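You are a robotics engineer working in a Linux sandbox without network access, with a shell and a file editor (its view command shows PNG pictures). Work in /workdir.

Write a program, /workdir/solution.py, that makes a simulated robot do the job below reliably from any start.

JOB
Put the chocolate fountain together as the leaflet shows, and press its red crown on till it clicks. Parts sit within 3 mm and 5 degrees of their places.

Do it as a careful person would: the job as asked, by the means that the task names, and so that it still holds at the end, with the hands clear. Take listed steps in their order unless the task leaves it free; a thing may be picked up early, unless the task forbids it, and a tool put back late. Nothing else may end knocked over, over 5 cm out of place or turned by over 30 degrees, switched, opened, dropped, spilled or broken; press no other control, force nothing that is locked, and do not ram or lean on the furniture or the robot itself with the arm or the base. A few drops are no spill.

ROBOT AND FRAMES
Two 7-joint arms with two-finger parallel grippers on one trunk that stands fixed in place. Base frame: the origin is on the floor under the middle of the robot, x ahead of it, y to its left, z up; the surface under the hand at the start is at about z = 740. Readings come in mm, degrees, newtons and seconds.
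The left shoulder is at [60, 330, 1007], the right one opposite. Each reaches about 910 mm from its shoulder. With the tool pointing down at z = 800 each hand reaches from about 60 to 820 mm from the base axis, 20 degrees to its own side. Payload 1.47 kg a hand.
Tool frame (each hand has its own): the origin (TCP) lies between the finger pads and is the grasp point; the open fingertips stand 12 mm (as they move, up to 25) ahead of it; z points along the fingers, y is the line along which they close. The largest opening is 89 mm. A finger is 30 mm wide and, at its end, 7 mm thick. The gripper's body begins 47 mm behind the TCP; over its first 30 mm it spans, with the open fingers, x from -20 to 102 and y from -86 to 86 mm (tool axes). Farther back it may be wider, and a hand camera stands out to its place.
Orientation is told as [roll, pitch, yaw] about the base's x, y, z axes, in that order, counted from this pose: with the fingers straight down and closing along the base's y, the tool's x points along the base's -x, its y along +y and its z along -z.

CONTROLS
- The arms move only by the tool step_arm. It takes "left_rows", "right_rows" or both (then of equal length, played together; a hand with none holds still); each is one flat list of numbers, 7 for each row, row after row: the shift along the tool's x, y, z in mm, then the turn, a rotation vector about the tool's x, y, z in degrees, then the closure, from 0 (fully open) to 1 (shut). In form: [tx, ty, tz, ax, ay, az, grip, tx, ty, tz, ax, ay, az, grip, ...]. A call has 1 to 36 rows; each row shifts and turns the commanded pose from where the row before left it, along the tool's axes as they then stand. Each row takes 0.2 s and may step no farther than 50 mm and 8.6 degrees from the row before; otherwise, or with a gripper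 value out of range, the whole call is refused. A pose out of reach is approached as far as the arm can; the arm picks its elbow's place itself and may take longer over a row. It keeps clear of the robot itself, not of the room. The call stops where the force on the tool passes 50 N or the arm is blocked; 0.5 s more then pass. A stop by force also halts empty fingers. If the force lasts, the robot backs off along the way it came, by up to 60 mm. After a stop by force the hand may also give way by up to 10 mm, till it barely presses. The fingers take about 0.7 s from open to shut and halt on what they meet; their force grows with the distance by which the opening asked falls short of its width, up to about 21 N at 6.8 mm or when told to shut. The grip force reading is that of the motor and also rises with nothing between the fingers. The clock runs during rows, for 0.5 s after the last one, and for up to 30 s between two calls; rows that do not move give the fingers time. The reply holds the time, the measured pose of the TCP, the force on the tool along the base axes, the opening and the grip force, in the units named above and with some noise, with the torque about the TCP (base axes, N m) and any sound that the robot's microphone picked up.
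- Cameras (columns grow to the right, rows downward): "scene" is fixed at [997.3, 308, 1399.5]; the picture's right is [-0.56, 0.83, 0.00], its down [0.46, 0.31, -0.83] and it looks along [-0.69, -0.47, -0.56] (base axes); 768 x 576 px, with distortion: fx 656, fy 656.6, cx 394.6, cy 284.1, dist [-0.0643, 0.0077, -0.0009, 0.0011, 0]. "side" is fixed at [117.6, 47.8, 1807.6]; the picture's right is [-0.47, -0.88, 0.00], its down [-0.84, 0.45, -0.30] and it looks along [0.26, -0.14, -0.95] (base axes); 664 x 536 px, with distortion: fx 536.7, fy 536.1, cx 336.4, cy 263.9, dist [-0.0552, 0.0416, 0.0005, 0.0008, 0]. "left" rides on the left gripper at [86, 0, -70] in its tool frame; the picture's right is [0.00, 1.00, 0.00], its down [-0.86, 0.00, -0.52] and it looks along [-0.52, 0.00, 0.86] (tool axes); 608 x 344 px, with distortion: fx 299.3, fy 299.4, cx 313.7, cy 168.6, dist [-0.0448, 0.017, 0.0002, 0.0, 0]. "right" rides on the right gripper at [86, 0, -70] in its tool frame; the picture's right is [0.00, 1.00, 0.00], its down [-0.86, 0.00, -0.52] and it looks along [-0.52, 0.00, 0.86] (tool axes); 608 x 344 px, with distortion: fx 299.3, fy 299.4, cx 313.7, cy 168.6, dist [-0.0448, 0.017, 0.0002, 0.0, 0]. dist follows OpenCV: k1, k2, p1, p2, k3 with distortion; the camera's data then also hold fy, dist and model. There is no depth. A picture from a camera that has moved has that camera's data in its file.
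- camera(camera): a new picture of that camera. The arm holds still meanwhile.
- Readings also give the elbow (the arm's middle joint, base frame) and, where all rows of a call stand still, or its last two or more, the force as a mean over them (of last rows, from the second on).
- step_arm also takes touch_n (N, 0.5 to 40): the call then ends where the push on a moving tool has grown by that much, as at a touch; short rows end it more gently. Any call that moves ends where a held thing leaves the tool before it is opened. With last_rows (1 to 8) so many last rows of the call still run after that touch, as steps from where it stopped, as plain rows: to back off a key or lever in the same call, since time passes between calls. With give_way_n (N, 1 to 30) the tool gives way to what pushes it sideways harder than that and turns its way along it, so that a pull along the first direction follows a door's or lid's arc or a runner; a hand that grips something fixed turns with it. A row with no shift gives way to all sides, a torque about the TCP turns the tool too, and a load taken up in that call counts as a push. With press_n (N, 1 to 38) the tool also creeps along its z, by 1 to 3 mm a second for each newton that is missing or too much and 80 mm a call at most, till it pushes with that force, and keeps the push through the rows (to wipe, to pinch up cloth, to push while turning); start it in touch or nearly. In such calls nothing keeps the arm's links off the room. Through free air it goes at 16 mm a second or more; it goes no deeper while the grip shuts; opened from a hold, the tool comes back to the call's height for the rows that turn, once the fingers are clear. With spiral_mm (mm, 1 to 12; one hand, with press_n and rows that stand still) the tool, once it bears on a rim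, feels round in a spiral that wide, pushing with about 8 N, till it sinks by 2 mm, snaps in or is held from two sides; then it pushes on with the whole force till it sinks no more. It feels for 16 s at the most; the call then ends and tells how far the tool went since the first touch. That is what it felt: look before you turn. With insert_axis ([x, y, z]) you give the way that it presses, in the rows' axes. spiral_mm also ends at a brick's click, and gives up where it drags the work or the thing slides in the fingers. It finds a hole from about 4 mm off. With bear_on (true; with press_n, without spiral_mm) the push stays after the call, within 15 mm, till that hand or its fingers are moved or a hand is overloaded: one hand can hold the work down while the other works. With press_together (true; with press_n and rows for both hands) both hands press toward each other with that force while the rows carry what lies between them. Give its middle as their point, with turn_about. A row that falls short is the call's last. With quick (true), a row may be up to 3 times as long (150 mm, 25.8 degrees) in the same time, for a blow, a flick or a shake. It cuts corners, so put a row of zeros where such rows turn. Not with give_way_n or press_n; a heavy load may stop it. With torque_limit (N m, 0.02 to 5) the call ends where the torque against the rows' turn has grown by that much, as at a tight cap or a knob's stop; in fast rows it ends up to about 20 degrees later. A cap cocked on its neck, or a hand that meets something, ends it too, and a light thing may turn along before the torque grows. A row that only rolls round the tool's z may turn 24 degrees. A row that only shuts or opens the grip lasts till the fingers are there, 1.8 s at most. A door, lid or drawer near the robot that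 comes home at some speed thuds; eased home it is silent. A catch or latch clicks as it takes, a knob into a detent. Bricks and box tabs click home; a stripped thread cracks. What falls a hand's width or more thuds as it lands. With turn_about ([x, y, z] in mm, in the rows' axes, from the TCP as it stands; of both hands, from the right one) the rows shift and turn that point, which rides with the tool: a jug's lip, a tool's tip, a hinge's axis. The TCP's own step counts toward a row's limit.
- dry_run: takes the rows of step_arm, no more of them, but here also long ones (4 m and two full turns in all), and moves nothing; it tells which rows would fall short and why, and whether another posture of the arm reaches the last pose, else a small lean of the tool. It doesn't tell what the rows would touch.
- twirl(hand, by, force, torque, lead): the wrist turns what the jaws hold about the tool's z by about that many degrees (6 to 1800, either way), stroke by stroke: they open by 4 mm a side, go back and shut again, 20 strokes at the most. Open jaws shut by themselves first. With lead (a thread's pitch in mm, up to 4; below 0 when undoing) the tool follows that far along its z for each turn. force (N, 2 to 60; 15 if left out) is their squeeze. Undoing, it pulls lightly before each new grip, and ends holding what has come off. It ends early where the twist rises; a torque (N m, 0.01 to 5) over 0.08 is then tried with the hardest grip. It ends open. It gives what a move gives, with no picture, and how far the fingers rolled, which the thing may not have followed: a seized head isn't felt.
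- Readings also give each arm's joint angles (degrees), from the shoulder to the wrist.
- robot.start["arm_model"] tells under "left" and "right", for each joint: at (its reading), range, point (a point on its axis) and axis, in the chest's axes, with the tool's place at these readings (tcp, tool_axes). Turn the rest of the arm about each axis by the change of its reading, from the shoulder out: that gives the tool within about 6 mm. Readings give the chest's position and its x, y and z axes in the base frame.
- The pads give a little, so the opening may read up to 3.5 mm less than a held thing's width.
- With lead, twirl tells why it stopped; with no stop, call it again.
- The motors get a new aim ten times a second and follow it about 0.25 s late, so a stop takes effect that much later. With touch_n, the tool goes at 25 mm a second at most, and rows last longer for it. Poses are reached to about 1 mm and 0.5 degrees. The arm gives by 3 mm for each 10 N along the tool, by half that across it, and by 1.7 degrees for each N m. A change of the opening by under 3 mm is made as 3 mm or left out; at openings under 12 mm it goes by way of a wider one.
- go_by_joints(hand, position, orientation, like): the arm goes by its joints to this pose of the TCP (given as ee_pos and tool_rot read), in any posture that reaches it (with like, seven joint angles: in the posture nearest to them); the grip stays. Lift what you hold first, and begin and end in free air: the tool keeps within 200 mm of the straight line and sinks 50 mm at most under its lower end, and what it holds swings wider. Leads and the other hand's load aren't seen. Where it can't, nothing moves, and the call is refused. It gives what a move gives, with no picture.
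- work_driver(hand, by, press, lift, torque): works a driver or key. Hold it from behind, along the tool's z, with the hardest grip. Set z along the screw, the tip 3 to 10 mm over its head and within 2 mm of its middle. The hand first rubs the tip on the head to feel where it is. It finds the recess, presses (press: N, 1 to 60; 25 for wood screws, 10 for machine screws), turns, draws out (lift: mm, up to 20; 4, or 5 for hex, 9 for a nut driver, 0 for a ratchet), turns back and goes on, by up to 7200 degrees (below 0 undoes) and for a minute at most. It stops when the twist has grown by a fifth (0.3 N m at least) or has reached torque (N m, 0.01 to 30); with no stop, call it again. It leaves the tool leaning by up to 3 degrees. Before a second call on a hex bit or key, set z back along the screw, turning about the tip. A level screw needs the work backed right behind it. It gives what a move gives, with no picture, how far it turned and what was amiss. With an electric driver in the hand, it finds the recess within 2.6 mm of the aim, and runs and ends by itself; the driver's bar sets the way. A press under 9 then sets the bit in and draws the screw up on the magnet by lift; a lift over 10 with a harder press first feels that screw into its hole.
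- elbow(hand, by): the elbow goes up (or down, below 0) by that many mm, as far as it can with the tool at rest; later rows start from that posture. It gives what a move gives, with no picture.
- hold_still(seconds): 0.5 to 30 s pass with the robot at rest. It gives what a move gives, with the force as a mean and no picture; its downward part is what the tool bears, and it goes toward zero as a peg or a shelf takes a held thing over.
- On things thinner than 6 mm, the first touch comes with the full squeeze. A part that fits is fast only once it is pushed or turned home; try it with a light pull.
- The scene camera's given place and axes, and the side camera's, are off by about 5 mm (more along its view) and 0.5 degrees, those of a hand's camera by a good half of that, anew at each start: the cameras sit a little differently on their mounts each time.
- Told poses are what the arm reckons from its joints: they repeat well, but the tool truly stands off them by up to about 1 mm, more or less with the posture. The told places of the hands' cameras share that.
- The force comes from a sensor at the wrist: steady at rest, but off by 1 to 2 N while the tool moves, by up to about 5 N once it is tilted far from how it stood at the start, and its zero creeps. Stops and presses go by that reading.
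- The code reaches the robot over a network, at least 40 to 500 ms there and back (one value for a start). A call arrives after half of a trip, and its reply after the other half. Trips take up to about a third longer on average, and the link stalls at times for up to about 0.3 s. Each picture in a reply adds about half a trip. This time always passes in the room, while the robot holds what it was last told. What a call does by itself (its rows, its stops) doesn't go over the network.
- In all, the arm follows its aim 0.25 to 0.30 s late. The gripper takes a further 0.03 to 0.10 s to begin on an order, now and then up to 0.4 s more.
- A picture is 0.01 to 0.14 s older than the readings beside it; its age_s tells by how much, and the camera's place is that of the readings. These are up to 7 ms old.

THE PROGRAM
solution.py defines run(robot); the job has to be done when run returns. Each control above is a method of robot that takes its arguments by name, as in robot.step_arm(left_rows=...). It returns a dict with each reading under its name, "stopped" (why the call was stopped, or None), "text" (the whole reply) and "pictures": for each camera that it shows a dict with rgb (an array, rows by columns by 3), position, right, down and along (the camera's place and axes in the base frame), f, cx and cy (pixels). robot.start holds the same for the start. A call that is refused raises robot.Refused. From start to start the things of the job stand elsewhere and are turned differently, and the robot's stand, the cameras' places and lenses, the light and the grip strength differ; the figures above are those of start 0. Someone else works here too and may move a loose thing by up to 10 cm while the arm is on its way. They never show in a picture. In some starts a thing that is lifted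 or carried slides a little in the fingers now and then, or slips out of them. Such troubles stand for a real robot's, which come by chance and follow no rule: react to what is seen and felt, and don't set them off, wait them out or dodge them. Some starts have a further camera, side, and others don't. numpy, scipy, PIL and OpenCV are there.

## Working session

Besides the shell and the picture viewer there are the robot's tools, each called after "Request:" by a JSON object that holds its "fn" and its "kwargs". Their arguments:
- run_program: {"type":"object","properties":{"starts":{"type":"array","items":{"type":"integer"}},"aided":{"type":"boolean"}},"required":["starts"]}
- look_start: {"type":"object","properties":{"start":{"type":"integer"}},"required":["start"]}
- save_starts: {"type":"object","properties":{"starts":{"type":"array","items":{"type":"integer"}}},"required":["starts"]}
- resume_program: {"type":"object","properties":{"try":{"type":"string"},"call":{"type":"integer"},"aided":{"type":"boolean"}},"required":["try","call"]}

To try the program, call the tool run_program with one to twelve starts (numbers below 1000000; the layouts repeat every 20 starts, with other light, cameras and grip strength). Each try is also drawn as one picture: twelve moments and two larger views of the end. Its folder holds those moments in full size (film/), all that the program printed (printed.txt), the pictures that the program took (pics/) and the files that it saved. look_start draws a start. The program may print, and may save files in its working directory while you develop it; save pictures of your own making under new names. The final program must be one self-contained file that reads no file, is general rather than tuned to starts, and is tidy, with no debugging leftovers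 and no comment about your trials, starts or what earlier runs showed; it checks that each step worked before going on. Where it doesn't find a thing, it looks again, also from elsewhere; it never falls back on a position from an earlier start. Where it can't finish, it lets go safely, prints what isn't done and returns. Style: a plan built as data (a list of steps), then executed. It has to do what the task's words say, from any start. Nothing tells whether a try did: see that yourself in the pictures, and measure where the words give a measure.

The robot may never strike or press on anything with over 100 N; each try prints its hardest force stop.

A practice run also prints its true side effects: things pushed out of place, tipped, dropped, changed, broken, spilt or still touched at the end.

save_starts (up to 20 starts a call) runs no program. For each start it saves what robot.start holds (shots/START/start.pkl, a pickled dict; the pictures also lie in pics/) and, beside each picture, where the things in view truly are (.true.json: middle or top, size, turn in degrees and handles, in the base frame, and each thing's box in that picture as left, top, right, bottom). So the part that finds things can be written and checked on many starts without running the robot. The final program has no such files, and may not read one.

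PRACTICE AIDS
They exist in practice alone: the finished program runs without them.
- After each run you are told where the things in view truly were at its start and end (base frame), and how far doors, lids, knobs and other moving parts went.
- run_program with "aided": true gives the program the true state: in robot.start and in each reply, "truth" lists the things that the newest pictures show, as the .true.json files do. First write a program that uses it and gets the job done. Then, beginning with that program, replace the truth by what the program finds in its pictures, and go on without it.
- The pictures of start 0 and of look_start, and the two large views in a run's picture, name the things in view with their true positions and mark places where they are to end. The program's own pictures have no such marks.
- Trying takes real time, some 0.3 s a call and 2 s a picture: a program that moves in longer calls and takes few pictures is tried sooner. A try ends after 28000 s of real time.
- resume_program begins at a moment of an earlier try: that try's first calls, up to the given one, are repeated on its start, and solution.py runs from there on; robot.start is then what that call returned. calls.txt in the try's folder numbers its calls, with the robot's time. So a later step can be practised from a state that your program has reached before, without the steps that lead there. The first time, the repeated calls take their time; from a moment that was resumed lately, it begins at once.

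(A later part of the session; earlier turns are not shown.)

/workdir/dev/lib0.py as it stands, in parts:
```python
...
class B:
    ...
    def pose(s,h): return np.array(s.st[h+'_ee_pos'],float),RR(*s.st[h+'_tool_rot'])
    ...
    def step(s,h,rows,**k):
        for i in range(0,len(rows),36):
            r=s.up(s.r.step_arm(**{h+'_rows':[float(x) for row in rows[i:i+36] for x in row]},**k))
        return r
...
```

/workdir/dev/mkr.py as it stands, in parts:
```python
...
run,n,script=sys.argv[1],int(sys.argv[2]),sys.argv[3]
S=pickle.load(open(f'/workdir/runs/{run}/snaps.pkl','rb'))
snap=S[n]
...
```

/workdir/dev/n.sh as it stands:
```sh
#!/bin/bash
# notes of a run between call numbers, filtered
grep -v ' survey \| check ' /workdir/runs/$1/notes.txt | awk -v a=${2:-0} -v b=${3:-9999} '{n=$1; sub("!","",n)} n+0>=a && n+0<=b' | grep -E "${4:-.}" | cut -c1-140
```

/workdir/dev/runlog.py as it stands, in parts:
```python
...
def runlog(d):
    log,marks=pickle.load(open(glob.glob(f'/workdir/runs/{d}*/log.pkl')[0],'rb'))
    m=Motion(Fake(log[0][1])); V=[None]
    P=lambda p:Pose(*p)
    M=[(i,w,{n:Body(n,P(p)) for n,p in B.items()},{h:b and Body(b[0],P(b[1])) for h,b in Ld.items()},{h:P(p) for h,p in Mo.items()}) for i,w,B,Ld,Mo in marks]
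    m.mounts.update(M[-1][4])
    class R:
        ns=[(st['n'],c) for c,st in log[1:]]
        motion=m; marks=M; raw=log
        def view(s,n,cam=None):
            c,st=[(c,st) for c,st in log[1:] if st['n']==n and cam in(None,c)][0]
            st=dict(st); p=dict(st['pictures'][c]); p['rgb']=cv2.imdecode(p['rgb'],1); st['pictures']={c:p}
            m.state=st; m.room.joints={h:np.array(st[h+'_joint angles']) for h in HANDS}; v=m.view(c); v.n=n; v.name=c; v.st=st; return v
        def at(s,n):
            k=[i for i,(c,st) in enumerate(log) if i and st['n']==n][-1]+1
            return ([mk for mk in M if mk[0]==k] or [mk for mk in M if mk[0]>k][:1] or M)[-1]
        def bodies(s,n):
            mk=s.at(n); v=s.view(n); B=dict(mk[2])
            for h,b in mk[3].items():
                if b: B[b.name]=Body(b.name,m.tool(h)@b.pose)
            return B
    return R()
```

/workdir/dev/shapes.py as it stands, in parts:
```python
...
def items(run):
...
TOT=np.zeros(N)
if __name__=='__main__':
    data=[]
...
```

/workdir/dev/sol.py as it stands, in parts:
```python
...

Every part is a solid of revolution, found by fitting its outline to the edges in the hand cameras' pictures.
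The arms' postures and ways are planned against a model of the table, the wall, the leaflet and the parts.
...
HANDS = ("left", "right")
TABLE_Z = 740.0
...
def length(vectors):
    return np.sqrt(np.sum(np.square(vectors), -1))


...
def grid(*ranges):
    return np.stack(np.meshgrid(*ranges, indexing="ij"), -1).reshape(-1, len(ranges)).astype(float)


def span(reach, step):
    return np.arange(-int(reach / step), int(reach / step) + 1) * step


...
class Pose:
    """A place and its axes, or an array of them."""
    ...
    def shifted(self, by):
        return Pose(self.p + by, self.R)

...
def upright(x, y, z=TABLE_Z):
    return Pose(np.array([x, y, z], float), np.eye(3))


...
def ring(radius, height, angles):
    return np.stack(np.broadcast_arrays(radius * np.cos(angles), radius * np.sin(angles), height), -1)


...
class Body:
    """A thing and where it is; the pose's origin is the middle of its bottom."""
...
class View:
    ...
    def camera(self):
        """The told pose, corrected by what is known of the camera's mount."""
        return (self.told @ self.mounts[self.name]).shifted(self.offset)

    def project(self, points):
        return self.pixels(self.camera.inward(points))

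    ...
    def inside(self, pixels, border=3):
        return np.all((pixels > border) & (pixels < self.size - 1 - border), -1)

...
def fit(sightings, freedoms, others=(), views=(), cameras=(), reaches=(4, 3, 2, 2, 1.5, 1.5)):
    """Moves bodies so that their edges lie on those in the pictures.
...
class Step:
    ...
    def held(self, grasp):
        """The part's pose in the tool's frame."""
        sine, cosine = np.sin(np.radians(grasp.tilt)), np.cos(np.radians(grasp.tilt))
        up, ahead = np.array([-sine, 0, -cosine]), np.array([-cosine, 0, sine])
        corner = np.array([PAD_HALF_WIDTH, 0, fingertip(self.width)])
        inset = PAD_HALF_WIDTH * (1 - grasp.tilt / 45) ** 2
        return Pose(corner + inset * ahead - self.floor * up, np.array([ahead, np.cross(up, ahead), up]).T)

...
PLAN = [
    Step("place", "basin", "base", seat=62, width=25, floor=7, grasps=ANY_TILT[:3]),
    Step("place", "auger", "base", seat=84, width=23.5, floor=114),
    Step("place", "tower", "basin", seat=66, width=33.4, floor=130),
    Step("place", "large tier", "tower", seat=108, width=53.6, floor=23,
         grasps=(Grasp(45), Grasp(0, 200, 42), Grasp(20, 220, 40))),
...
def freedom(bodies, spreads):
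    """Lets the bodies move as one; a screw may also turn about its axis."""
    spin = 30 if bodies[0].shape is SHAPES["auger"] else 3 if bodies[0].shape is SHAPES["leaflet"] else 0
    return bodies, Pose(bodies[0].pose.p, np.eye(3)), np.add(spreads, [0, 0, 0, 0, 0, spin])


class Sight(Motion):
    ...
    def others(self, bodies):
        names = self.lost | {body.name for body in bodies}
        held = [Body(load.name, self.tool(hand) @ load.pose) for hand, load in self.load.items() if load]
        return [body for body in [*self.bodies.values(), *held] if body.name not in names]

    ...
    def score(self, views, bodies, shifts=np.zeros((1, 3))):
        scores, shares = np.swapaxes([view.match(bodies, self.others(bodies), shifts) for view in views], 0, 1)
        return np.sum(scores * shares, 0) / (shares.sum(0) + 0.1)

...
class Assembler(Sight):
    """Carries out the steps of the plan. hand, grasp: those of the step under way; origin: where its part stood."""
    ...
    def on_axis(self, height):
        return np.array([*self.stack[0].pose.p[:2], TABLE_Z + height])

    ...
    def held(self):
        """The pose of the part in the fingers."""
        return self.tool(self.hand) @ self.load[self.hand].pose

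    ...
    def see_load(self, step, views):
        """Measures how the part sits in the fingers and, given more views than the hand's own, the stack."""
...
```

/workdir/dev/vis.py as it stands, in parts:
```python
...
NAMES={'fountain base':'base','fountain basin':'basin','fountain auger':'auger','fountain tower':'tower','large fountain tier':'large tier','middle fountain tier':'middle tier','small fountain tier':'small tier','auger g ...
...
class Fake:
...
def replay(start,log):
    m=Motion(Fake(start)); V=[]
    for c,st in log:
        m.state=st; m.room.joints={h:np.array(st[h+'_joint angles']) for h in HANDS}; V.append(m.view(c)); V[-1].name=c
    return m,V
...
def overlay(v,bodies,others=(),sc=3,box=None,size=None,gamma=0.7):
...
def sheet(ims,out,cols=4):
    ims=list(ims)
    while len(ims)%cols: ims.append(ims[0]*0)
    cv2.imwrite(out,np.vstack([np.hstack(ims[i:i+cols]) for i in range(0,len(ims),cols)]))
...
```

```bash
cd /workdir; dev/n.sh 018_start29 25 300 'choose|lower|seated|spiral|!|load|stack' | head -90; for s in 24 25 30; do dev/n.sh 018_start$s 0 999 'seated|press|slipped|again'; done
```

```text
50 107s choose basin left 0
60 127s load basin 0.52 [-0.19 0.04 -0.29] 0.40 err [0.26 -1.6 -0.59] tilt 0
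65 132s stack base [573.0 -12.2 740.0] ([-2.5 -1.1 -0.83] [-0.47 0.19 -0.33]) err [0.00 -1.2]
65 132s load basin 0.58 [0.07 -0.05 -0.08] 0.31 err [0.07 -0.89 -0.38] tilt 0
68 142s lower [-0.09 -0.39 -0.28] [-0.90 0.50 0.40]
73 146s seated basin [1.6 0.34 1.2] 0.25 0.69 TRUE [0.00 0.00] 62.0 tilt 0
73 146s choose auger left 15
83 162s load auger 0.49 [-0.39 0.96 3.1] 0.38 err [0.12 -0.52 3.5] tilt 0
88 167s stack base [572.2 -13.6 740.0] ([-1.9 -1.9 -0.70] [-0.28 -0.76 0.53]) err [-0.83 -2.6]
88 167s load auger 0.38 [0.25 -0.43 -0.27] 0.19 err [-0.59 -1.3 0.72] tilt 0
94 174s stack base [571.6 -14.5 740.0] ([-1.8 -1.7 -0.73] [-0.37 -0.98 0.01]) err [-1.4 -3.5]
94 174s load auger 0.41 [-0.04 -0.84 -0.92] 0.15 err [-0.44 -2.5 0.04] tilt 0
94 174s lower [-0.25 0.24 15.0] [0.00 -0.10 -0.60]
101 181s stack base [571.7 -14.9 740.0] ([-1.0 -1.9 0.78] [-1.6 -2.6 -0.20]) err [-1.3 -3.9]
101 181s load auger 0.41 [0.03 0.40 1.2] 0.25 err [0.01 -1.8 1.4] tilt 0
101 181s lower [-0.53 0.51 16.4] [-0.10 0.10 -0.30]
108 187s stack base [571.5 -15.0 740.0] ([-0.81 -0.01 -0.28] [-1.8 -2.9 -0.55]) err [-1.5 -4.0]
108 187s load auger 0.43 [0.09 -0.17 -0.12] 0.28 err [-0.09 -2.5 1.5] tilt 1
108 187s lower [0.12 -1.6 16.5] [-0.10 0.20 -0.10]
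113 196s lower [1.2 1.5 1.6] [0.70 0.90 -0.40]
119 202s seated auger [1.6 1.7 2.2] 0.28 0.40 TRUE [-1.0 0.00] 84.0 tilt 0
!119 RECOVER the auger doesn't sit right
122 208s choose auger left 15
132 223s load auger 0.50 [-0.31 0.03 -0.43] 0.13 err [0.02 -1.8 1.3] tilt 0
136 225s stack base [572.4 -14.4 740.0] ([-0.56 -0.92 -0.76] [-0.57 -1.8 0.14]) err [-0.57 -3.4]
136 225s load auger 0.41 [0.16 -0.23 0.11] 0.25 err [0.62 -2.4 0.91] tilt 0
142 232s stack base [572.2 -14.9 740.0] ([-1.5 -2.4 -0.05] [0.28 -1.1 0.37]) err [-0.75 -3.9]
142 232s load auger 0.42 [-0.10 0.12 0.33] 0.43 err [0.08 -2.6 0.72] tilt 0
142 232s lower [1.1 -0.10 15.7] [0.10 0.10 -0.20]
149 238s stack base [572.2 -14.4 740.0] ([-0.85 -0.30 0.44] [-0.68 -1.9 0.17]) err [-0.80 -3.4]
149 238s load auger 0.44 [-0.05 0.22 0.78] 0.44 err [0.21 -1.2 1.6] tilt 1
149 238s lower [0.18 -0.20 16.6] [-0.10 0.20 0.10]
156 244s stack base [571.8 -14.9 740.0] ([-1.8 -2.2 0.24] [-0.53 -1.5 -0.40]) err [-1.2 -3.9]
156 244s load auger 0.45 [0.06 0.08 0.30] 0.30 err [0.23 -2.0 0.91] tilt 0
156 244s lower [0.08 -0.54 15.9] [-0.10 0.40 -0.20]
166 258s lower [0.67 1.2 0.91] [-0.20 0.40 -0.20]
172 263s seated auger [1.5 1.5 1.1] 0.46 0.40 TRUE [-1.0 0.00] 84.0 tilt 0
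172 263s choose tower left 15
182 280s load tower 0.64 [-0.18 -0.06 -0.03] 0.15 err [0.65 -1.7 0.17] tilt 0
187 285s stack basin [574.1 -13.6 802.0] ([-1.3 -2.1 -0.61] [0.14 -1.2 0.28]) err [1.1 -2.6]
187 285s load tower 0.56 [0.74 -0.73 0.02] 0.51 err [-0.21 -1.7 0.10] tilt 1
196 305s stack basin [571.8 -14.6 802.0] ([-0.95 0.70 -0.82] [-2.3 -2.8 -1.8]) err [-1.2 -3.6]
196 305s load tower 0.59 [-0.23 0.86 0.19] 0.59 err [0.56 -1.9 0.29] tilt 1
196 305s lower [3.5 1.1 18.3] [0.10 0.10 -0.30]
203 312s stack basin [571.2 -14.6 802.0] ([-1.0 0.14 -0.38] [-3.1 -3.5 -2.7]) err [-1.8 -3.6]
203 312s load tower 0.52 [-0.09 1.7 -0.43] 0.43 err [0.30 -1.5 0.40] tilt 1
203 312s lower [-0.33 0.78 18.4] [-0.10 0.50 -0.10]
210 318s stack basin [570.7 -15.3 802.0] ([-0.91 -0.03 -0.72] [-0.98 -1.6 -0.41]) err [-2.3 -4.3]
210 318s load tower 0.55 [-0.41 1.1 -0.41] 0.69 err [0.15 -2.2 0.13] tilt 1
210 318s lower [0.25 1.3 18.1] [-0.20 0.50 -0.30]
217 325s stack basin [572.2 -13.4 802.0] ([-1.3 -0.42 -0.54] [-1.6 -1.7 -1.0]) err [-0.76 -2.4]
217 325s load tower 0.61 [0.02 0.00 -0.16] 0.16 err [0.53 -1.7 0.14] tilt 0
217 325s lower [-0.82 -1.5 18.1] [0.30 0.00 -0.50]
224 332s stack basin [571.0 -14.6 802.0] ([-1.3 -0.57 -0.03] [-3.1 -3.2 -2.4]) err [-2.0 -3.6]
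224 332s load tower 0.61 [-0.23 0.28 -0.14] 0.12 err [-0.17 -0.97 0.18] tilt 0
224 332s lower [-0.05 0.60 18.2] [0.40 0.00 -0.90]
231 338s stack basin [570.7 -14.6 802.0] ([-1.2 -0.40 -0.22] [-2.5 -2.9 -2.3]) err [-2.3 -3.6]
231 338s load tower 0.56 [-0.86 1.5 -0.25] 0.44 err [0.35 -1.5 0.03] tilt 1
231 338s lower [1.9 -0.18 18.0] [0.10 0.00 -0.80]
238 345s stack basin [570.9 -14.7 802.0] ([-1.1 -0.69 -0.19] [-2.9 -3.4 -2.3]) err [-2.1 -3.7]
238 345s load tower 0.57 [0.27 -0.78 -0.29] 0.42 err [0.07 -2.0 0.38] tilt 0
238 345s lower [-0.59 1.4 18.4] [0.90 -0.10 0.10]
245 352s stack basin [571.1 -15.1 802.0] ([-0.83 -0.22 -0.48] [-2.3 -3.3 -2.0]) err [-1.9 -4.1]
245 352s load tower 0.48 [-0.76 2.6 -0.36] 1.42 err [0.71 -1.8 0.58] tilt 2
245 352s lower [-0.53 1.3 18.6] [1.7 0.60 -2.0]
252 359s stack basin [571.5 -15.0 802.0] ([-0.77 -0.30 -0.29] [-2.1 -3.1 -1.9]) err [-1.5 -4.0]
252 359s load tower 0.58 [-0.79 0.12 -0.25] 0.69 err [0.51 -2.0 0.53] tilt 1
252 359s lower [1.1 -0.52 18.5] [-0.30 0.60 -0.70]
259 366s stack basin [572.2 -13.7 802.0] ([-0.91 0.37 -0.89] [-1.7 -1.9 -1.1]) err [-0.80 -2.7]
259 366s load tower 0.58 [0.28 -0.34 -0.21] 0.45 err [-0.23 -1.9 0.06] tilt 0
259 366s lower [-1.9 0.04 18.1] [0.90 1.3 -0.80]
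266 373s stack basin [572.8 -13.2 802.0] ([-1.9 -1.9 -0.06] [-1.3 -1.4 -0.48]) err [-0.16 -2.2]
266 373s load tower 0.52 [-1.4 2.0 -0.11] 0.93 err [-0.39 -1.9 0.50] tilt 1
266 373s lower [-1.1 -1.5 18.5] [0.10 0.70 -2.2]
273 380s stack basin [571.2 -14.8 802.0] ([-0.81 -0.19 -0.41] [-2.3 -3.0 -2.0]) err [-1.8 -3.8]
273 380s load tower 0.59 [-0.01 -0.36 -0.03] 0.08 err [0.67 -1.9 0.30] tilt 0
273 380s lower [2.4 4.2 18.3] [-0.20 0.10 -0.70]
280 387s stack basin [571.3 -14.5 802.0] ([-1.1 0.45 -0.36] [-2.9 -3.1 -2.3]) err [-1.7 -3.5]
280 387s load tower 0.58 [0.41 0.59 -0.16] 0.67 err [0.20 -1.1 0.54] tilt 1
280 387s lower [-0.47 0.10 18.5] [1.7 1.9 -2.9]
287 394s stack basin [571.1 -14.5 802.0] ([-1.1 -0.59 -0.11] [-2.7 -3.2 -2.4]) err [-1.9 -3.5]
287 394s load tower 0.52 [-1.9 2.3 -0.29] 1.21 err [0.11 -1.7 0.55] tilt 1
287 394s lower [0.48 -0.42 18.6] [0.30 0.60 -0.90]
294 402s stack basin [570.9 -14.7 802.0] ([-1.3 0.28 -0.42] [-3.1 -3.1 -2.2]) err [-2.1 -3.7]
294 402s load tower 0.56 [0.48 -0.81 -0.21] 0.64 err [0.64 -1.6 0.50] tilt 0
294 402s lower [-0.45 1.5 18.5] [2.4 -0.10 -1.9]
73 137s seated basin [0.10 -0.32 0.00] 0.12 0.70 TRUE [0.00 -1.0] 62.0 tilt 0
97 169s seated auger [0.05 0.38 0.56] 0.15 0.34 TRUE [0.00 0.00] 84.0 tilt 0
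125 212s seated tower [-0.04 0.59 -0.12] 0.16 0.45 TRUE [-1.0 0.00] 66.0 tilt 0
155 261s seated large tier [-0.17 1.8 1.0] 0.52 0.41 TRUE [0.00 0.00] 108.0 tilt 0
181 301s seated middle tier [-0.23 0.59 0.29] 0.43 0.48 TRUE [-1.0 0.00] 143.0 tilt 0
218 354s spiral  it sank and bears again, or is held from two sides; the com
224 359s seated small tier [-0.11 0.27 0.05] 0.11 0.45 TRUE [0.00 0.00] 178.0 tilt 0
246 396s spiral  it sank and bears again, or is held from two sides; the com
252 402s seated crown [-0.69 0.03 0.54] 1.14 0.63 TRUE [-1.0 -1.0] 214.0 tilt 0
259 412s press 12 [-0.10 -0.27 0.41] [0.20 -0.10 1.0] 1
259 412s press 18 [-0.10 -0.27 0.41] [0.20 -0.10 1.0] 1
259 412s press 26 [-0.10 -0.27 0.41] [0.20 -0.10 1.0] 1
259 412s press 34 [-0.10 -0.27 0.41] [0.20 -0.10 1.0] 1
263 414s seated crown [-0.75 0.27 0.48] 1.09 0.63 TRUE [-1.0 -1.0] 214.0 tilt 0
285 451s spiral  it sank and bears again, or is held from two sides; the com
291 456s seated guide [1.2 -0.87 1.9] 0.88 0.40 TRUE [1.0 -1.0] 230.0 tilt 0
75 145s seated basin [-0.61 0.06 -0.09] 0.11 0.66 TRUE [-1.0 0.00] 62.0 tilt 0
99 175s seated auger [0.49 -0.09 -0.19] 0.23 0.25 TRUE [1.0 0.00] 84.0 tilt 0
134 221s seated tower [-0.58 0.69 -0.18] 0.12 0.42 TRUE [-1.0 0.00] 66.0 tilt 0
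163 264s seated large tier [0.14 -0.62 0.30] 0.72 0.52 TRUE [0.00 -1.0] 108.0 tilt 0
189 300s seated middle tier [0.30 0.63 0.24] 0.21 0.49 TRUE [0.00 0.00] 143.0 tilt 0
201 316s slipped small tier [514.2 -135.5 794.5]
205 322s again small tier [514.2 -139.7 740.0] 0.51 err [2.2 0.25]
250 400s seated small tier [-0.27 -0.22 0.20] 0.16 0.47 TRUE [0.00 -1.0] 178.0 tilt 0
278 451s seated crown [-0.29 1.0 1.4] 0.77 0.64 TRUE [0.00 1.0] 215.0 tilt 0
286 460s press 12 [0.13 -0.12 0.31] [-2.1 -1.0 11.7] 1
286 460s press 18 [0.13 -0.12 0.31] [-2.1 -1.0 11.7] 1
286 460s press 26 [0.13 -0.12 0.31] [-2.1 -1.0 11.7] 1
286 460s press 34 [0.13 -0.12 0.31] [-2.1 -1.0 11.7] 1
290 463s seated crown [-0.64 0.17 -0.31] 2.47 0.58 TRUE [0.00 0.00] 214.0 tilt 0
312 497s spiral  it sank and bears again, or is held from two sides; the com
318 502s seated guide [-0.29 -0.33 0.97] 0.24 0.26 TRUE [0.00 -1.0] 230.0 tilt 0
73 136s seated basin [0.23 -0.60 -0.81] 0.13 0.67 TRUE [0.00 0.00] 62.0 tilt 0
96 165s seated auger [-0.02 0.21 0.51] 0.21 0.40 TRUE [0.00 1.0] 84.0 tilt 0
124 212s seated tower [0.57 0.61 -0.19] 0.10 0.50 TRUE [1.0 1.0] 66.0 tilt 0
152 257s seated large tier [1.1 0.67 0.05] 0.52 0.57 TRUE [1.0 1.0] 108.0 tilt 0
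186 324s spiral  it sank and bears again, or is held from two sides; the com
192 330s seated middle tier [0.56 -0.27 -0.07] 0.26 0.56 TRUE [0.00 0.00] 143.0 tilt 0
219 368s seated small tier [0.08 0.13 -0.09] 0.14 0.56 TRUE [0.00 0.00] 178.0 tilt 0
245 404s seated crown [0.49 0.11 1.2] 0.33 0.69 TRUE [1.0 0.00] 215.0 tilt 0
253 415s press 12 [0.24 0.71 0.41] [-2.5 0.00 11.9] 1
253 415s press 18 [0.24 0.71 0.41] [-2.5 0.00 11.9] 1
253 415s press 26 [0.24 0.71 0.41] [-2.5 0.00 11.9] 1
253 415s press 34 [0.24 0.71 0.41] [-2.5 0.00 11.9] 1
257 418s seated crown [0.51 0.25 0.16] 0.68 0.66 TRUE [1.0 0.00] 214.0 tilt 0
281 452s seated guide [0.13 0.36 0.51] 0.52 0.37 TRUE [0.00 0.00] 230.0 tilt 0
```

```bash
cd /workdir; grep -E 'survey|mounts|confirm' runs/018_start29/notes.txt | head -40 | cut -c1-220; cat > dev/g2.py <<'E'
from runlog import *
r=runlog(sys.argv[1]); ims=[]
for n in map(int,sys.argv[2:]):
    v=r.view(n); B=r.bodies(n); mk=r.at(n)
    sel=[b for b in B.values() if length((b.pose.p-B['base'].pose.p)[:2])<30]
    print(n,v.name,v.camera.p,v.camera.axis)
    ims.append(overlay(v,sel,B.values(),size=500))
sheet(ims,'/workdir/dev/o.png',3)
E
cd dev; python g2.py 018_start29 92 93 94 222 223 224
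```

```text
23 35s survey leaflet [832.6 -200.0 740.0] 0.59 err [5.6 -5.0]
23 35s survey base [575.2 -13.5 740.0] 0.66 err [2.2 -2.5]
23 35s survey basin [387.5 215.3 740.0] 0.67 err [2.5 -4.7]
23 35s survey large tier [410.2 -106.6 740.0] 0.69 err [2.2 -2.6]
23 35s survey middle tier [496.5 -324.1 740.0] 0.59 err [-1.5 -3.1]
23 35s survey small tier [529.8 -187.6 740.0] 0.62 err [-0.21 -2.6]
23 35s survey crown [606.9 -301.1 740.0] 0.64 err [-1.1 -4.1]
23 35s survey guide [630.0 -206.7 740.0] 0.52 err [0.02 -3.7]
23 35s survey tower [562.8 122.4 740.0] 0.39 err [1.8 -0.58]
23 35s survey auger [687.9 186.7 750.0] 0.44 err [2.9 -5.3]
50 107s survey leaflet [833.4 -199.2 740.0] err [6.4 -4.2]
50 107s survey base [573.6 -11.7 740.0] err [0.56 -0.73]
50 107s survey basin [385.1 217.9 740.0] err [0.07 -2.1]
50 107s survey large tier [410.2 -105.9 740.0] err [2.2 -1.9]
50 107s survey middle tier [500.2 -321.5 740.0] err [2.2 -0.52]
50 107s survey small tier [531.8 -186.4 740.0] err [1.8 -1.4]
50 107s survey crown [610.1 -297.8 740.0] err [2.1 -0.80]
50 107s survey guide [631.9 -203.6 740.0] err [1.9 -0.62]
50 107s survey tower [561.4 122.2 740.0] err [0.37 -0.84]
50 107s survey auger [687.9 186.7 750.0] err [2.9 -5.3]
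50 107s survey peg [687.9 186.7 740.0] err [2.9 -5.3]
50 107s mounts (([-0.93 1.4 2.5] [0.24 0.12 -0.25]) ([-0.49 -0.11 -1.3] [-0.42 0.31 -0.79]) ([2.8 -3.2 11.3] [-0.03 -0.08 -0.07]) ([0.00 0.00 0.00] [0.00 0.00 0.00])) -500.0
53 115s confirm basin [385.7 217.9 740.0] 0.72 err [0.68 -2.1]
55 120s confirm basin [385.0 218.5 740.0] 0.60 err [-0.03 -1.5]
57 122s confirm basin [385.2 218.6 740.0] 0.58 err [0.19 -1.4]
76 151s confirm auger [686.4 188.9 750.0] 0.47 err [1.4 -3.1]
78 155s confirm auger [686.5 189.9 750.0] 0.52 err [1.5 -2.1]
80 158s confirm auger [686.4 190.0 750.0] 0.52 err [1.4 -2.0]
125 212s confirm auger [572.9 -12.9 826.2] 0.43 err [0.90 -1.9]
127 216s confirm auger [572.8 -12.8 826.2] 0.53 err [0.79 -1.8]
129 219s confirm auger [572.7 -13.2 826.2] 0.48 err [0.74 -2.2]
175 268s confirm tower [562.3 121.4 740.0] 0.50 err [1.3 -1.6]
177 273s confirm tower [561.8 121.5 740.0] 0.54 err [0.75 -1.5]
179 276s confirm tower [561.8 121.4 740.0] 0.62 err [0.82 -1.6]
332 464s confirm large tier [409.9 -104.9 740.0] 0.73 err [1.9 -0.87]
334 468s confirm large tier [409.8 -105.2 740.0] 0.70 err [1.8 -1.2]
336 470s confirm large tier [409.7 -104.8 740.0] 0.62 err [1.7 -0.78]
357 508s confirm middle tier [498.2 -323.2 740.0] 0.69 err [0.22 -2.2]
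359 513s confirm middle tier [498.6 -322.0 740.0] 0.65 err [0.59 -0.99]
361 516s confirm middle tier [498.4 -321.9 740.0] 0.63 err [0.38 -0.90]
92 left [ 564.39   82.12 1025.72] [ 0.05 -0.72 -0.7 ]
93 right [ 487.14 -334.56 1063.64] [ 0.22  0.85 -0.48]
94 scene [ 957.57  442.14 1499.37] [-0.51 -0.53 -0.68]
222 left [ 521.54   71.59 1021.87] [ 0.37 -0.65 -0.67]
223 right [ 487.14 -334.46 1063.64] [ 0.22  0.85 -0.48]
224 scene [ 957.57  442.14 1499.37] [-0.51 -0.53 -0.68]
```

View /workdir/dev/o.png

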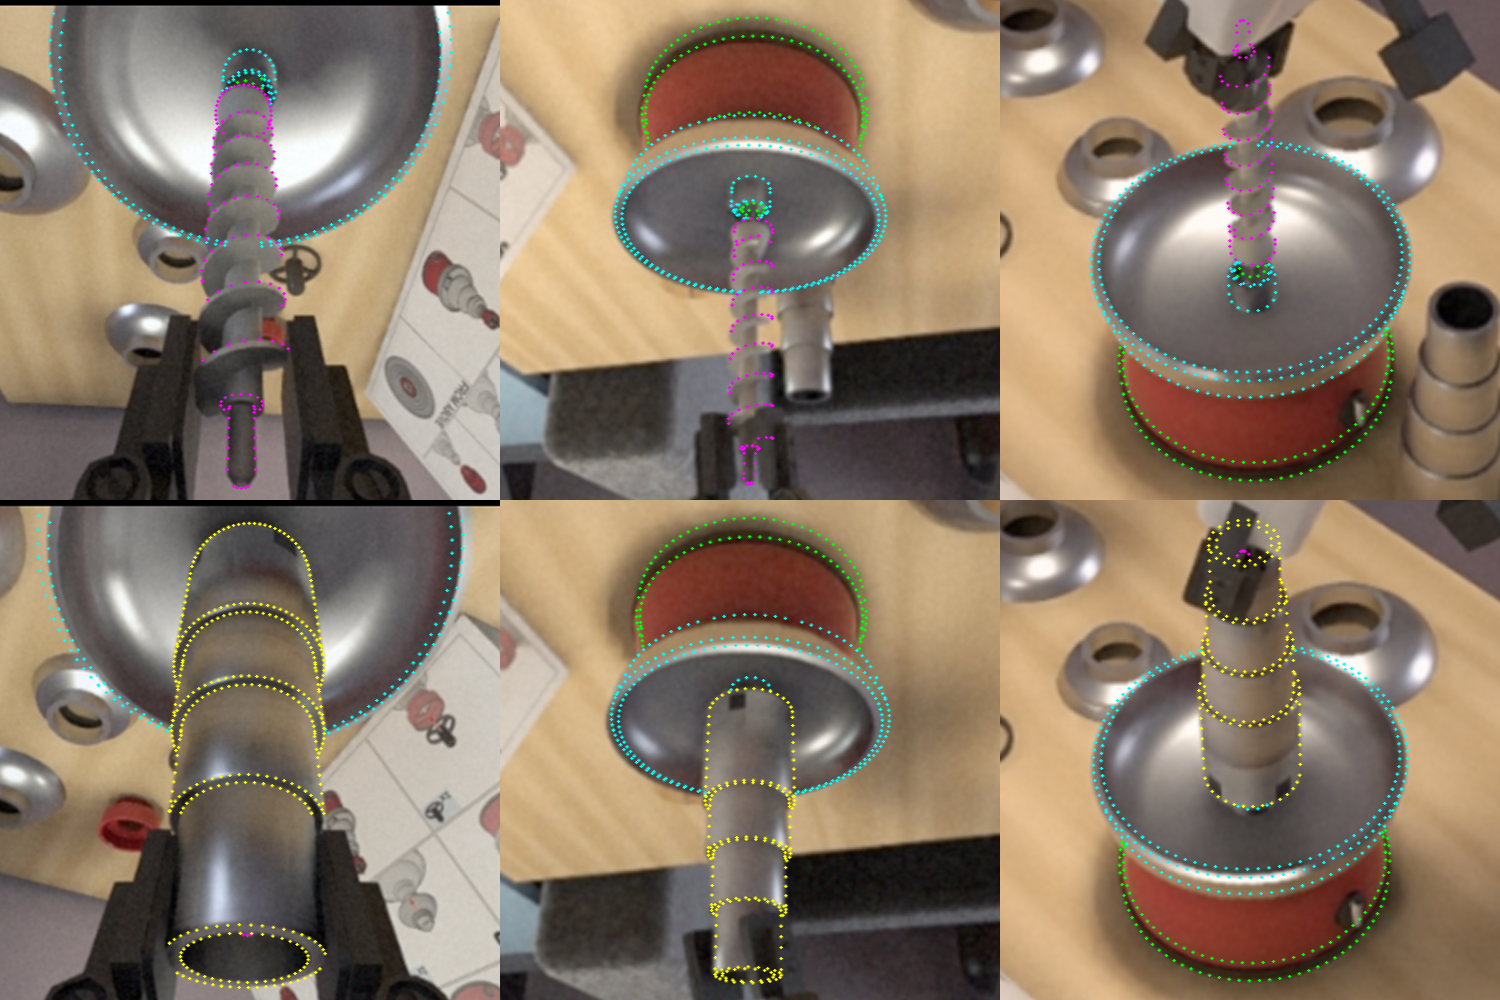

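```bash
cd /workdir; cat > dev/g3.py <<'E'
from runlog import *
r=runlog('018_start29'); ims=[]
for n in (222,92,185):
    v=r.view(n); B=r.bodies(n)
    b=Body('basin',upright(573.7,-12.6,802))
    c=v.project(b.top); 
    pts=v.project(ring(81,36,np.linspace(0,6.28,200))+b.pose.p); pts=pts[v.inside(pts,12)]
    for p in (pts[pts[:,0].argmin()],pts[np.argmax(pts[:,1]-pts[:,0]*0.6)],pts[np.argmax(pts[:,1]+pts[:,0]*0.6)],pts[pts[:,0].argmax()]):
        ims.append(overlay(v,[b],[],box=(p[0]-25,p[1]-25,p[0]+25,p[1]+25),size=330,gamma=0.8))
sheet(ims,'/workdir/dev/o.png',4)
E
cd dev; python g3.py
```

```text
(no output)
```

View /workdir/dev/o.png

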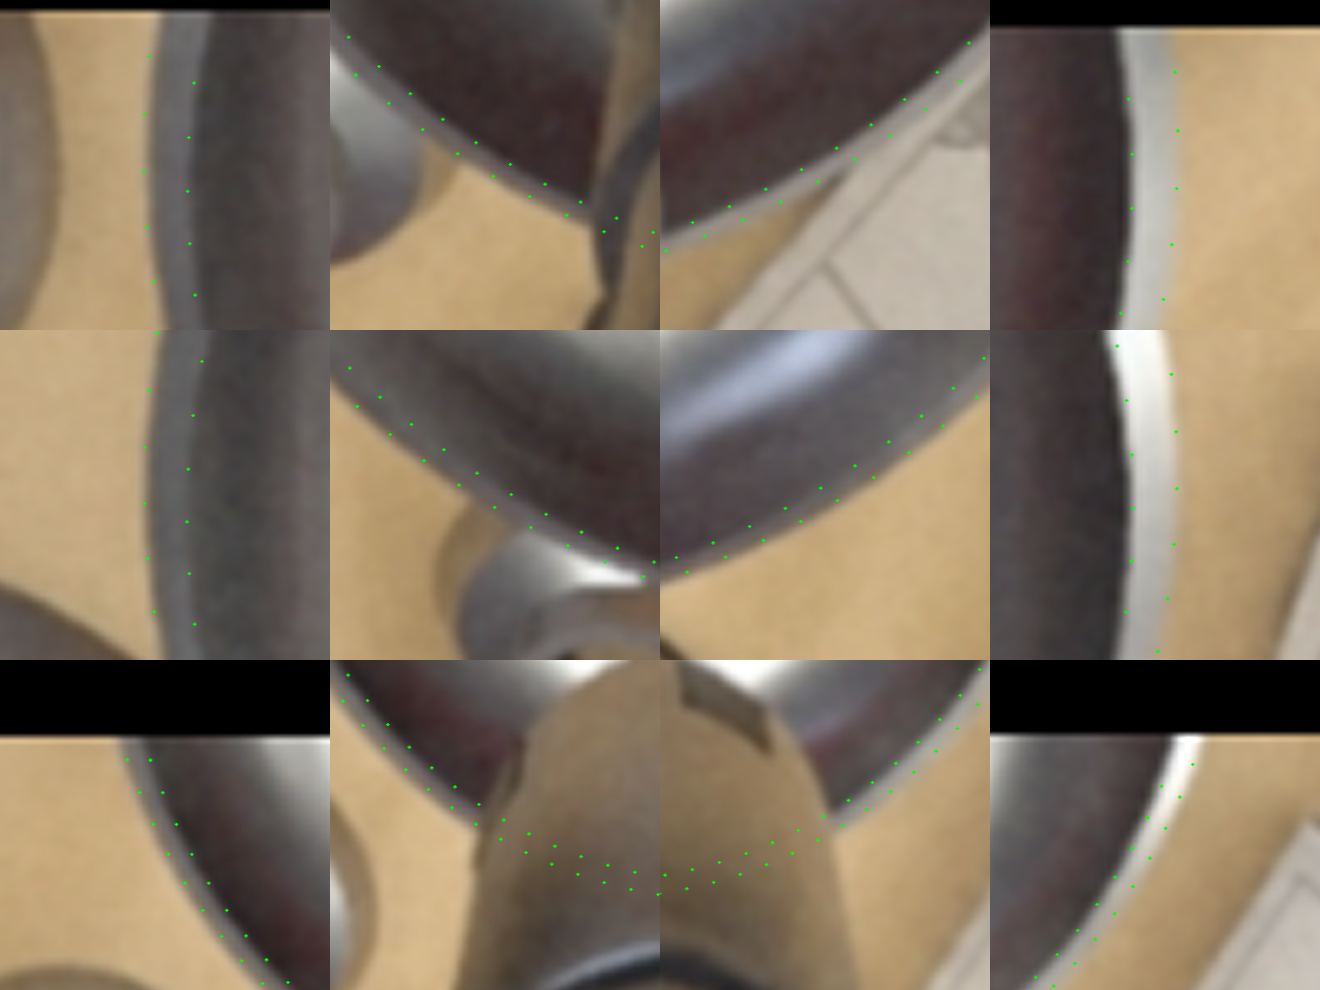

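```bash
cd /workdir; cat > dev/rel.py <<'E'
# relative error of load vs stack over logged see_load / inspect events
from vis import *
import importlib
P=lambda p:Pose(*p)
def events(d,word):
    log,marks=pickle.load(open(d+'/log.pkl','rb')); snaps=pickle.load(open(d+'/snaps.pkl','rb'))
    for k,(i,w,B,Ld,Mo) in enumerate(marks):
        if w!=word: continue
        tri=log[i-3:i]
        if tri[-1][0]!='scene' or 'truth' not in tri[-1][1]: continue
        n=tri[-1][1]['n']; sn=snaps[n]
        a=Assembler(Fake(log[0][1])); _,_,B0,Ld0,_=marks[k-1] if word=='stack' else marks[k]
        a.mounts.update({h:P(p) for h,p in Mo.items()})
        a.bodies.update({m:Body(m,P(p)) for m,p in B0.items()}); a.stack[:]=[a.bodies[m] for m in sn['stack']]
        a.load={h:b and Body(b[0],P(b[1])) for h,b in Ld0.items()}; a.hand=sn['hand']
        V=[];T={}
        for c,st in tri:
            st=dict(st); p=dict(st['pictures'][c]); p['rgb']=cv2.imdecode(p['rgb'],1); st['pictures']={c:p}
            a.state=st; a.room.joints={h:np.array(st[h+'_joint angles']) for h in HANDS}; V.append(a.view(c))
            T.update({NAMES.get(t['name']):t for t in st['truth']})
        yield n,a,V,T,sn
if __name__=='__main__':
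    rng=np.random.default_rng(0); R={}
    noise=float(sys.argv[1])
    for pat in sys.argv[2:]:
      for d in sorted(glob.glob(f'/workdir/runs/{pat}*')):
        seen={}
        for n,a,V,T,sn in events(d,'stack'):
            load=a.load[a.hand]; step=[s for s in PLAN if s.part==load.name][0]
            seen[load.name]=seen.get(load.name,0)+1
            if seen[load.name]>3 or step.onto not in T or load.name not in T or 'base' not in T: continue
            sh=np.r_[T['base']['centre'][:2]+rng.normal(size=2)*noise-a.stack[0].pose.p[:2],0]
            for b in a.stack: b.pose=b.pose.shifted(sh)
            try: a.see_load(step,V)
            except Setback as e: print(d[-11:],n,e); continue
            mid=Body(load.name,a.held).middle
            e=(mid-a.bodies[step.onto].pose.p)[:2]-np.subtract(T[load.name]['centre'],T[step.onto]['centre'])[:2]
            ez=mid[2]-T[load.name]['centre'][2]
            R.setdefault(load.name,[]).append([*e,ez,a.held.lean-T[load.name]['tilt']])
            if length(e)>1.8 or abs(ez)>2.2: print(d[-11:],n,load.name,e,round(ez,1),'lean',round(a.held.lean,1),T[load.name]['tilt'])
    for k,v in R.items(): v=np.array(v); print(f'{k:12s}',len(v),'rms',np.sqrt(np.mean(v**2,0)),'max',length(v[:,:2]).max().round(1))
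E
cd dev; time python rel.py 1.5 017 018
```

```text
017_start21 146 large tier [3.07 0.61] -0.6 lean 0.2 0
017_start21 154 large tier [2.04 0.49] -0.2 lean 0.7 1
017_start21 158 large tier [ 1.64 -1.42] 0.5 lean 0.8 1
017_start21 186 middle tier [ 1.26 -2.18] -0.3 lean 0.6 0
017_start21 245 crown [2.26 0.64] 1.7 lean 0.5 0
017_start21 251 crown [ 2.1  -2.21] 0.6 lean 0.2 1
017_start21 278 guide [2.2  0.35] -0.5 lean 0.2 1
017_start22 98 auger [ 1.76 -3.48] 1.1 lean 0.3 0
017_start22 151 large tier [-1.07 -4.13] 0.7 lean 0.5 0
017_start22 159 large tier [-1.59 -2.92] 1.3 lean 0.1 0
017_start22 191 middle tier [ 2.2  -1.54] 0.4 lean 5.4 5
017_start22 219 small tier [1.68 0.73] 0.7 lean 0.9 1
017_start22 246 crown [-2.29  0.95] 1.4 lean 0.5 1
017_start22 272 guide [-2.12 -0.83] 0.3 lean 0.4 2
017_start22 278 guide [-4.04 -1.36] -1.5 lean 1.0 2
017_start22 282 guide [-3.49 -4.24] -0.2 lean 1.8 0
017_start27 118 tower [ 0.48 -1.8 ] 1.0 lean 0.9 1
017_start27 165 large tier [-0.68 -2.55] 0.0 lean 0.4 0
017_start27 193 middle tier [ 0.33 -2.33] -0.5 lean 0.9 0
017_start27 220 small tier [-0.41 -2.57] 0.1 lean 0.1 0
017_start27 280 guide [-1.37 -2.86] 2.6 lean 0.0 5
018_start24 197 small tier [-1.4   1.35] 0.2 lean 0.1 0
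018_start24 203 small tier [-2.76 -0.83] 0.5 lean 5.7 5
018_start24 210 small tier [-2.02 -1.59] 0.0 lean 5.3 6
018_start24 245 crown [-1.21  2.02] 0.9 lean 0.2 0
018_start24 284 guide [-0.01 -1.8 ] -0.2 lean 0.8 0
018_start25 91 auger [-0.66 -2.32] 0.6 lean 0.1 0
018_start25 116 tower [-2.    0.08] 0.1 lean 0.5 0
018_start25 230 small tier [2.86 1.93] 1.0 lean 0.3 0
018_start25 311 guide [-0.13  2.14] 0.6 lean 1.2 0
018_start29 88 auger [1.  2.4] 1.2 lean 0.2 0
018_start29 203 tower [-1.98 -2.03] 0.1 lean 0.7 1
018_start29 401 small tier [ 2.19 -3.09] -0.9 lean 1.5 1
018_start29 423 crown [ 2.31 -1.66] 1.0 lean 0.6 0
018_start29 473 guide [ 1.92 -8.99] 3.5 lean 0.8 13
018_start30 88 auger [2.34 2.68] 0.3 lean 0.2 0
018_start30 209 small tier [ 1.38 -2.37] -1.0 lean 0.2 0
basin        11 rms [0.47 0.47 0.37 0.15] max 1.4
auger        12 rms [1.   1.67 0.73 0.29] max 3.9
tower        14 rms [0.98 0.81 0.35 0.35] max 2.8
large tier   11 rms [1.46 1.84 0.61 0.32] max 4.3
middle tier  13 rms [0.93 1.15 0.63 0.54] max 2.7
small tier   15 rms [1.49 1.47 0.57 0.42] max 3.8
crown        13 rms [1.37 1.08 1.04 0.58] max 3.1
guide        15 rms [1.75 2.87 1.32 3.68] max 9.2
real	2m28.940s
user	2m30.768s
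sys	0m1.357s
```

```bash
cd /workdir; cat > dev/v1.py <<'E'
import sys,runpy
from vis import *
import sol
mode=sys.argv.pop(1)
def fws(self, views, body, its_freedom, free_views):
    shifts=grid(span(5,0.7),span(5,0.7),[0])
    for part in self.stack[1:]:
        part.pose = Pose(self.on_axis(part.pose.p[2] - TABLE_Z), part.pose.R)
    sc=self.score(views[:1],self.stack,shifts)+self.score(views,self.stack,shifts)
    sh=shifts[np.argmax(sc-0.003*length(shifts))]
    for part in self.stack: part.pose=part.pose.shifted(sh)
    sp={'a':0.6,'b':0.3}[mode]
    freedoms = [its_freedom, freedom(self.stack, [2, 2, 0, 0, 0, 0])]
    freedoms += [freedom([part], [sp, sp, 0, 0, 0, 0]) for part in self.stack[1:]]
    fit(list(product(views, [body, *self.stack])), freedoms, self.others([body]), free_views, reaches={'a':(4,3,2,2,1.5,1.5),'b':(2.5,2,2,1.5,1.5,1.5)}[mode])
sol.Assembler.fit_with_stack=fws
runpy.run_path('rel.py',run_name='__main__')
E
cd dev; export OMP_NUM_THREADS=1; (python v1.py a 1.5 017 018 > /tmp/a.txt &  python v1.py b 1.5 017 018 > /tmp/b.txt; wait); tail -8 /tmp/a.txt; cat /tmp/b.txt
```

```text
basin        11 rms [0.3  0.41 0.37 0.15] max 0.7
auger        12 rms [0.56 0.69 0.58 0.28] max 1.4
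tower        14 rms [0.96 0.45 0.24 0.36] max 2.2
large tier   11 rms [0.48 0.87 0.61 0.31] max 2.0
middle tier  13 rms [0.4  0.67 0.62 0.45] max 1.4
small tier   15 rms [0.5  0.4  0.48 0.42] max 0.9
crown        13 rms [0.66 0.59 0.99 0.59] max 1.4
guide        15 rms [0.52 2.34 1.12 3.72] max 6.7
017_start22 151 large tier [ 0.41 -1.95] 0.7 lean 0.5 0
017_start22 282 guide [-0.5  -6.68] 0.2 lean 1.7 0
017_start27 118 tower [1.83 0.43] 0.4 lean 0.8 1
017_start27 280 guide [-0.9  -4.77] 2.4 lean 0.0 5
018_start25 116 tower [-2.15  0.09] 0.1 lean 0.5 0
018_start29 463 guide [0.35 1.79] -0.9 lean 0.6 0
018_start29 473 guide [ 0.58 -3.67] 3.1 lean 0.7 13
basin        11 rms [0.3  0.4  0.37 0.15] max 0.7
auger        12 rms [0.58 0.66 0.61 0.28] max 1.4
tower        14 rms [0.95 0.44 0.24 0.36] max 2.2
large tier   11 rms [0.42 0.85 0.62 0.32] max 2.0
middle tier  13 rms [0.4  0.65 0.62 0.45] max 1.1
small tier   15 rms [0.51 0.37 0.5  0.42] max 0.9
crown        13 rms [0.74 0.66 1.06 0.56] max 1.8
guide        15 rms [0.55 2.44 1.23 3.72] max 6.7
```

```bash
cd /workdir; for s in 29 24 25 30; do dev/n.sh 018_start$s 0 999 'guide|lower|spiral|stack' | awk '/choose guide/{p=1} p' | grep -v confirm; echo; done
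```

```text
447 664s choose guide right 0
458 684s load guide 0.61 [0.24 0.32 -0.12] 0.08 err [1.5 -1.3 0.18] tilt 0
463 688s stack crown [573.0 -11.7 954.0] ([0.27 1.5 -0.77] [2.4 1.1 1.5]) err [2.0 -0.67]
463 688s load guide 0.44 [0.13 0.66 -0.42] 0.71 err [2.2 0.83 -0.41] tilt 0
469 695s stack crown [574.2 -11.7 954.0] ([0.08 1.8 -0.59] [2.0 1.3 1.2]) err [3.2 -0.71]
469 695s load guide 0.45 [-0.11 -1.5 1.3] 0.14 err [1.2 -0.97 0.29] tilt 0
469 695s lower [-1.0 -1.3 14.8] [-0.40 0.30 0.20]
470 715s spiral 
473 715s stack crown [574.8 -11.7 954.0] ([-0.11 1.4 -1.8] [1.1 0.78 -0.42]) err [1.8 3.3]
473 715s load guide 0.21 [0.09 -3.1 3.6] 0.58 err [1.3 -2.6 2.8] tilt 13
473 715s lower [-0.40 -5.0 11.3] [-0.70 0.60 5.2]
480 722s stack crown [573.1 -11.8 954.0] ([-0.13 2.0 -0.69] [1.8 1.6 1.3]) err [2.1 -0.78]
480 722s load guide 0.33 [0.14 -1.0 1.2] 0.69 err [1.3 -3.4 4.5] tilt 12
480 722s lower [1.4 0.39 9.0] [-1.1 0.50 0.20]
481 742s spiral 
484 742s stack crown [575.2 -11.1 954.0] ([-0.69 1.4 -0.98] [1.9 1.7 2.4]) err [0.16 -2.1]
484 742s load guide 0.26 [-0.14 2.5 -2.1] 1.01 err [0.86 -1.4 1.4] tilt 1
484 742s lower [1.6 1.9 1.9] [-1.9 0.00 5.7]
490 750s seated guide [-0.18 0.53 0.66] 0.85 0.34 TRUE [0.00 1.0] 230.0 tilt 0

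263 414s choose guide right 0
273 431s load guide 0.63 [0.24 0.31 0.47] 0.25 err [-0.21 0.40 0.77] tilt 1
278 435s stack crown [478.5 -40.7 954.0] ([-0.58 -0.26 -0.19] [-0.37 0.53 0.08]) err [0.47 -0.66]
278 435s load guide 0.49 [0.23 -0.16 0.41] 0.21 err [-0.26 0.26 0.83] tilt 0
284 443s stack crown [478.5 -40.2 954.0] ([-0.50 0.32 -0.07] [-0.19 0.88 -0.09]) err [0.53 -0.21]
284 443s load guide 0.36 [0.80 -0.67 0.66] 0.22 err [-0.06 0.08 0.16] tilt 0
284 443s lower [0.46 -0.66 8.7] [0.20 -0.10 0.70]
285 451s spiral  it sank and bears again, or is held from two sides; the com
285 451s lower [2.2 0.69 0.96] [-0.40 -0.10 0.60]
291 456s seated guide [1.2 -0.87 1.9] 0.88 0.40 TRUE [1.0 -1.0] 230.0 tilt 0

290 463s choose guide right 0
300 478s load guide 0.64 [-0.22 -0.40 2.1] 0.53 err [-1.1 0.37 1.8] tilt 1
305 481s stack crown [458.0 14.1 954.0] ([-0.74 1.7 0.50] [1.6 2.1 1.9]) err [-0.05 -0.91]
305 481s load guide 0.36 [0.39 1.0 -0.97] 0.11 err [-0.01 0.64 0.74] tilt 0
311 488s stack crown [458.0 15.7 954.0] ([-0.54 1.2 -0.13] [1.4 2.1 1.5]) err [-0.03 0.67]
311 488s load guide 0.40 [-0.48 -0.08 0.20] 1.13 err [-0.04 0.84 0.47] tilt 0
311 488s lower [-0.34 -1.8 15.0] [0.00 -0.20 0.20]
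312 497s spiral  it sank and bears again, or is held from two sides; the com
312 497s lower [-1.6 0.87 1.1] [0.70 -0.40 0.40]
318 502s seated guide [-0.29 -0.33 0.97] 0.24 0.26 TRUE [0.00 -1.0] 230.0 tilt 0

257 418s choose guide right 0
268 436s load guide 0.63 [-0.34 0.16 0.59] 0.03 err [-0.64 -0.54 1.00] tilt 0
273 440s stack crown [459.2 -18.2 954.0] ([0.25 0.13 -0.12] [0.90 0.89 1.1]) err [0.22 -0.19]
273 440s load guide 0.44 [0.50 0.57 -0.64] 0.16 err [-0.08 0.12 0.53] tilt 0
276 448s lower [-0.49 0.16 0.22] [0.10 -0.40 2.7]
281 452s seated guide [0.13 0.36 0.51] 0.52 0.37 TRUE [0.00 0.00] 230.0 tilt 0
```

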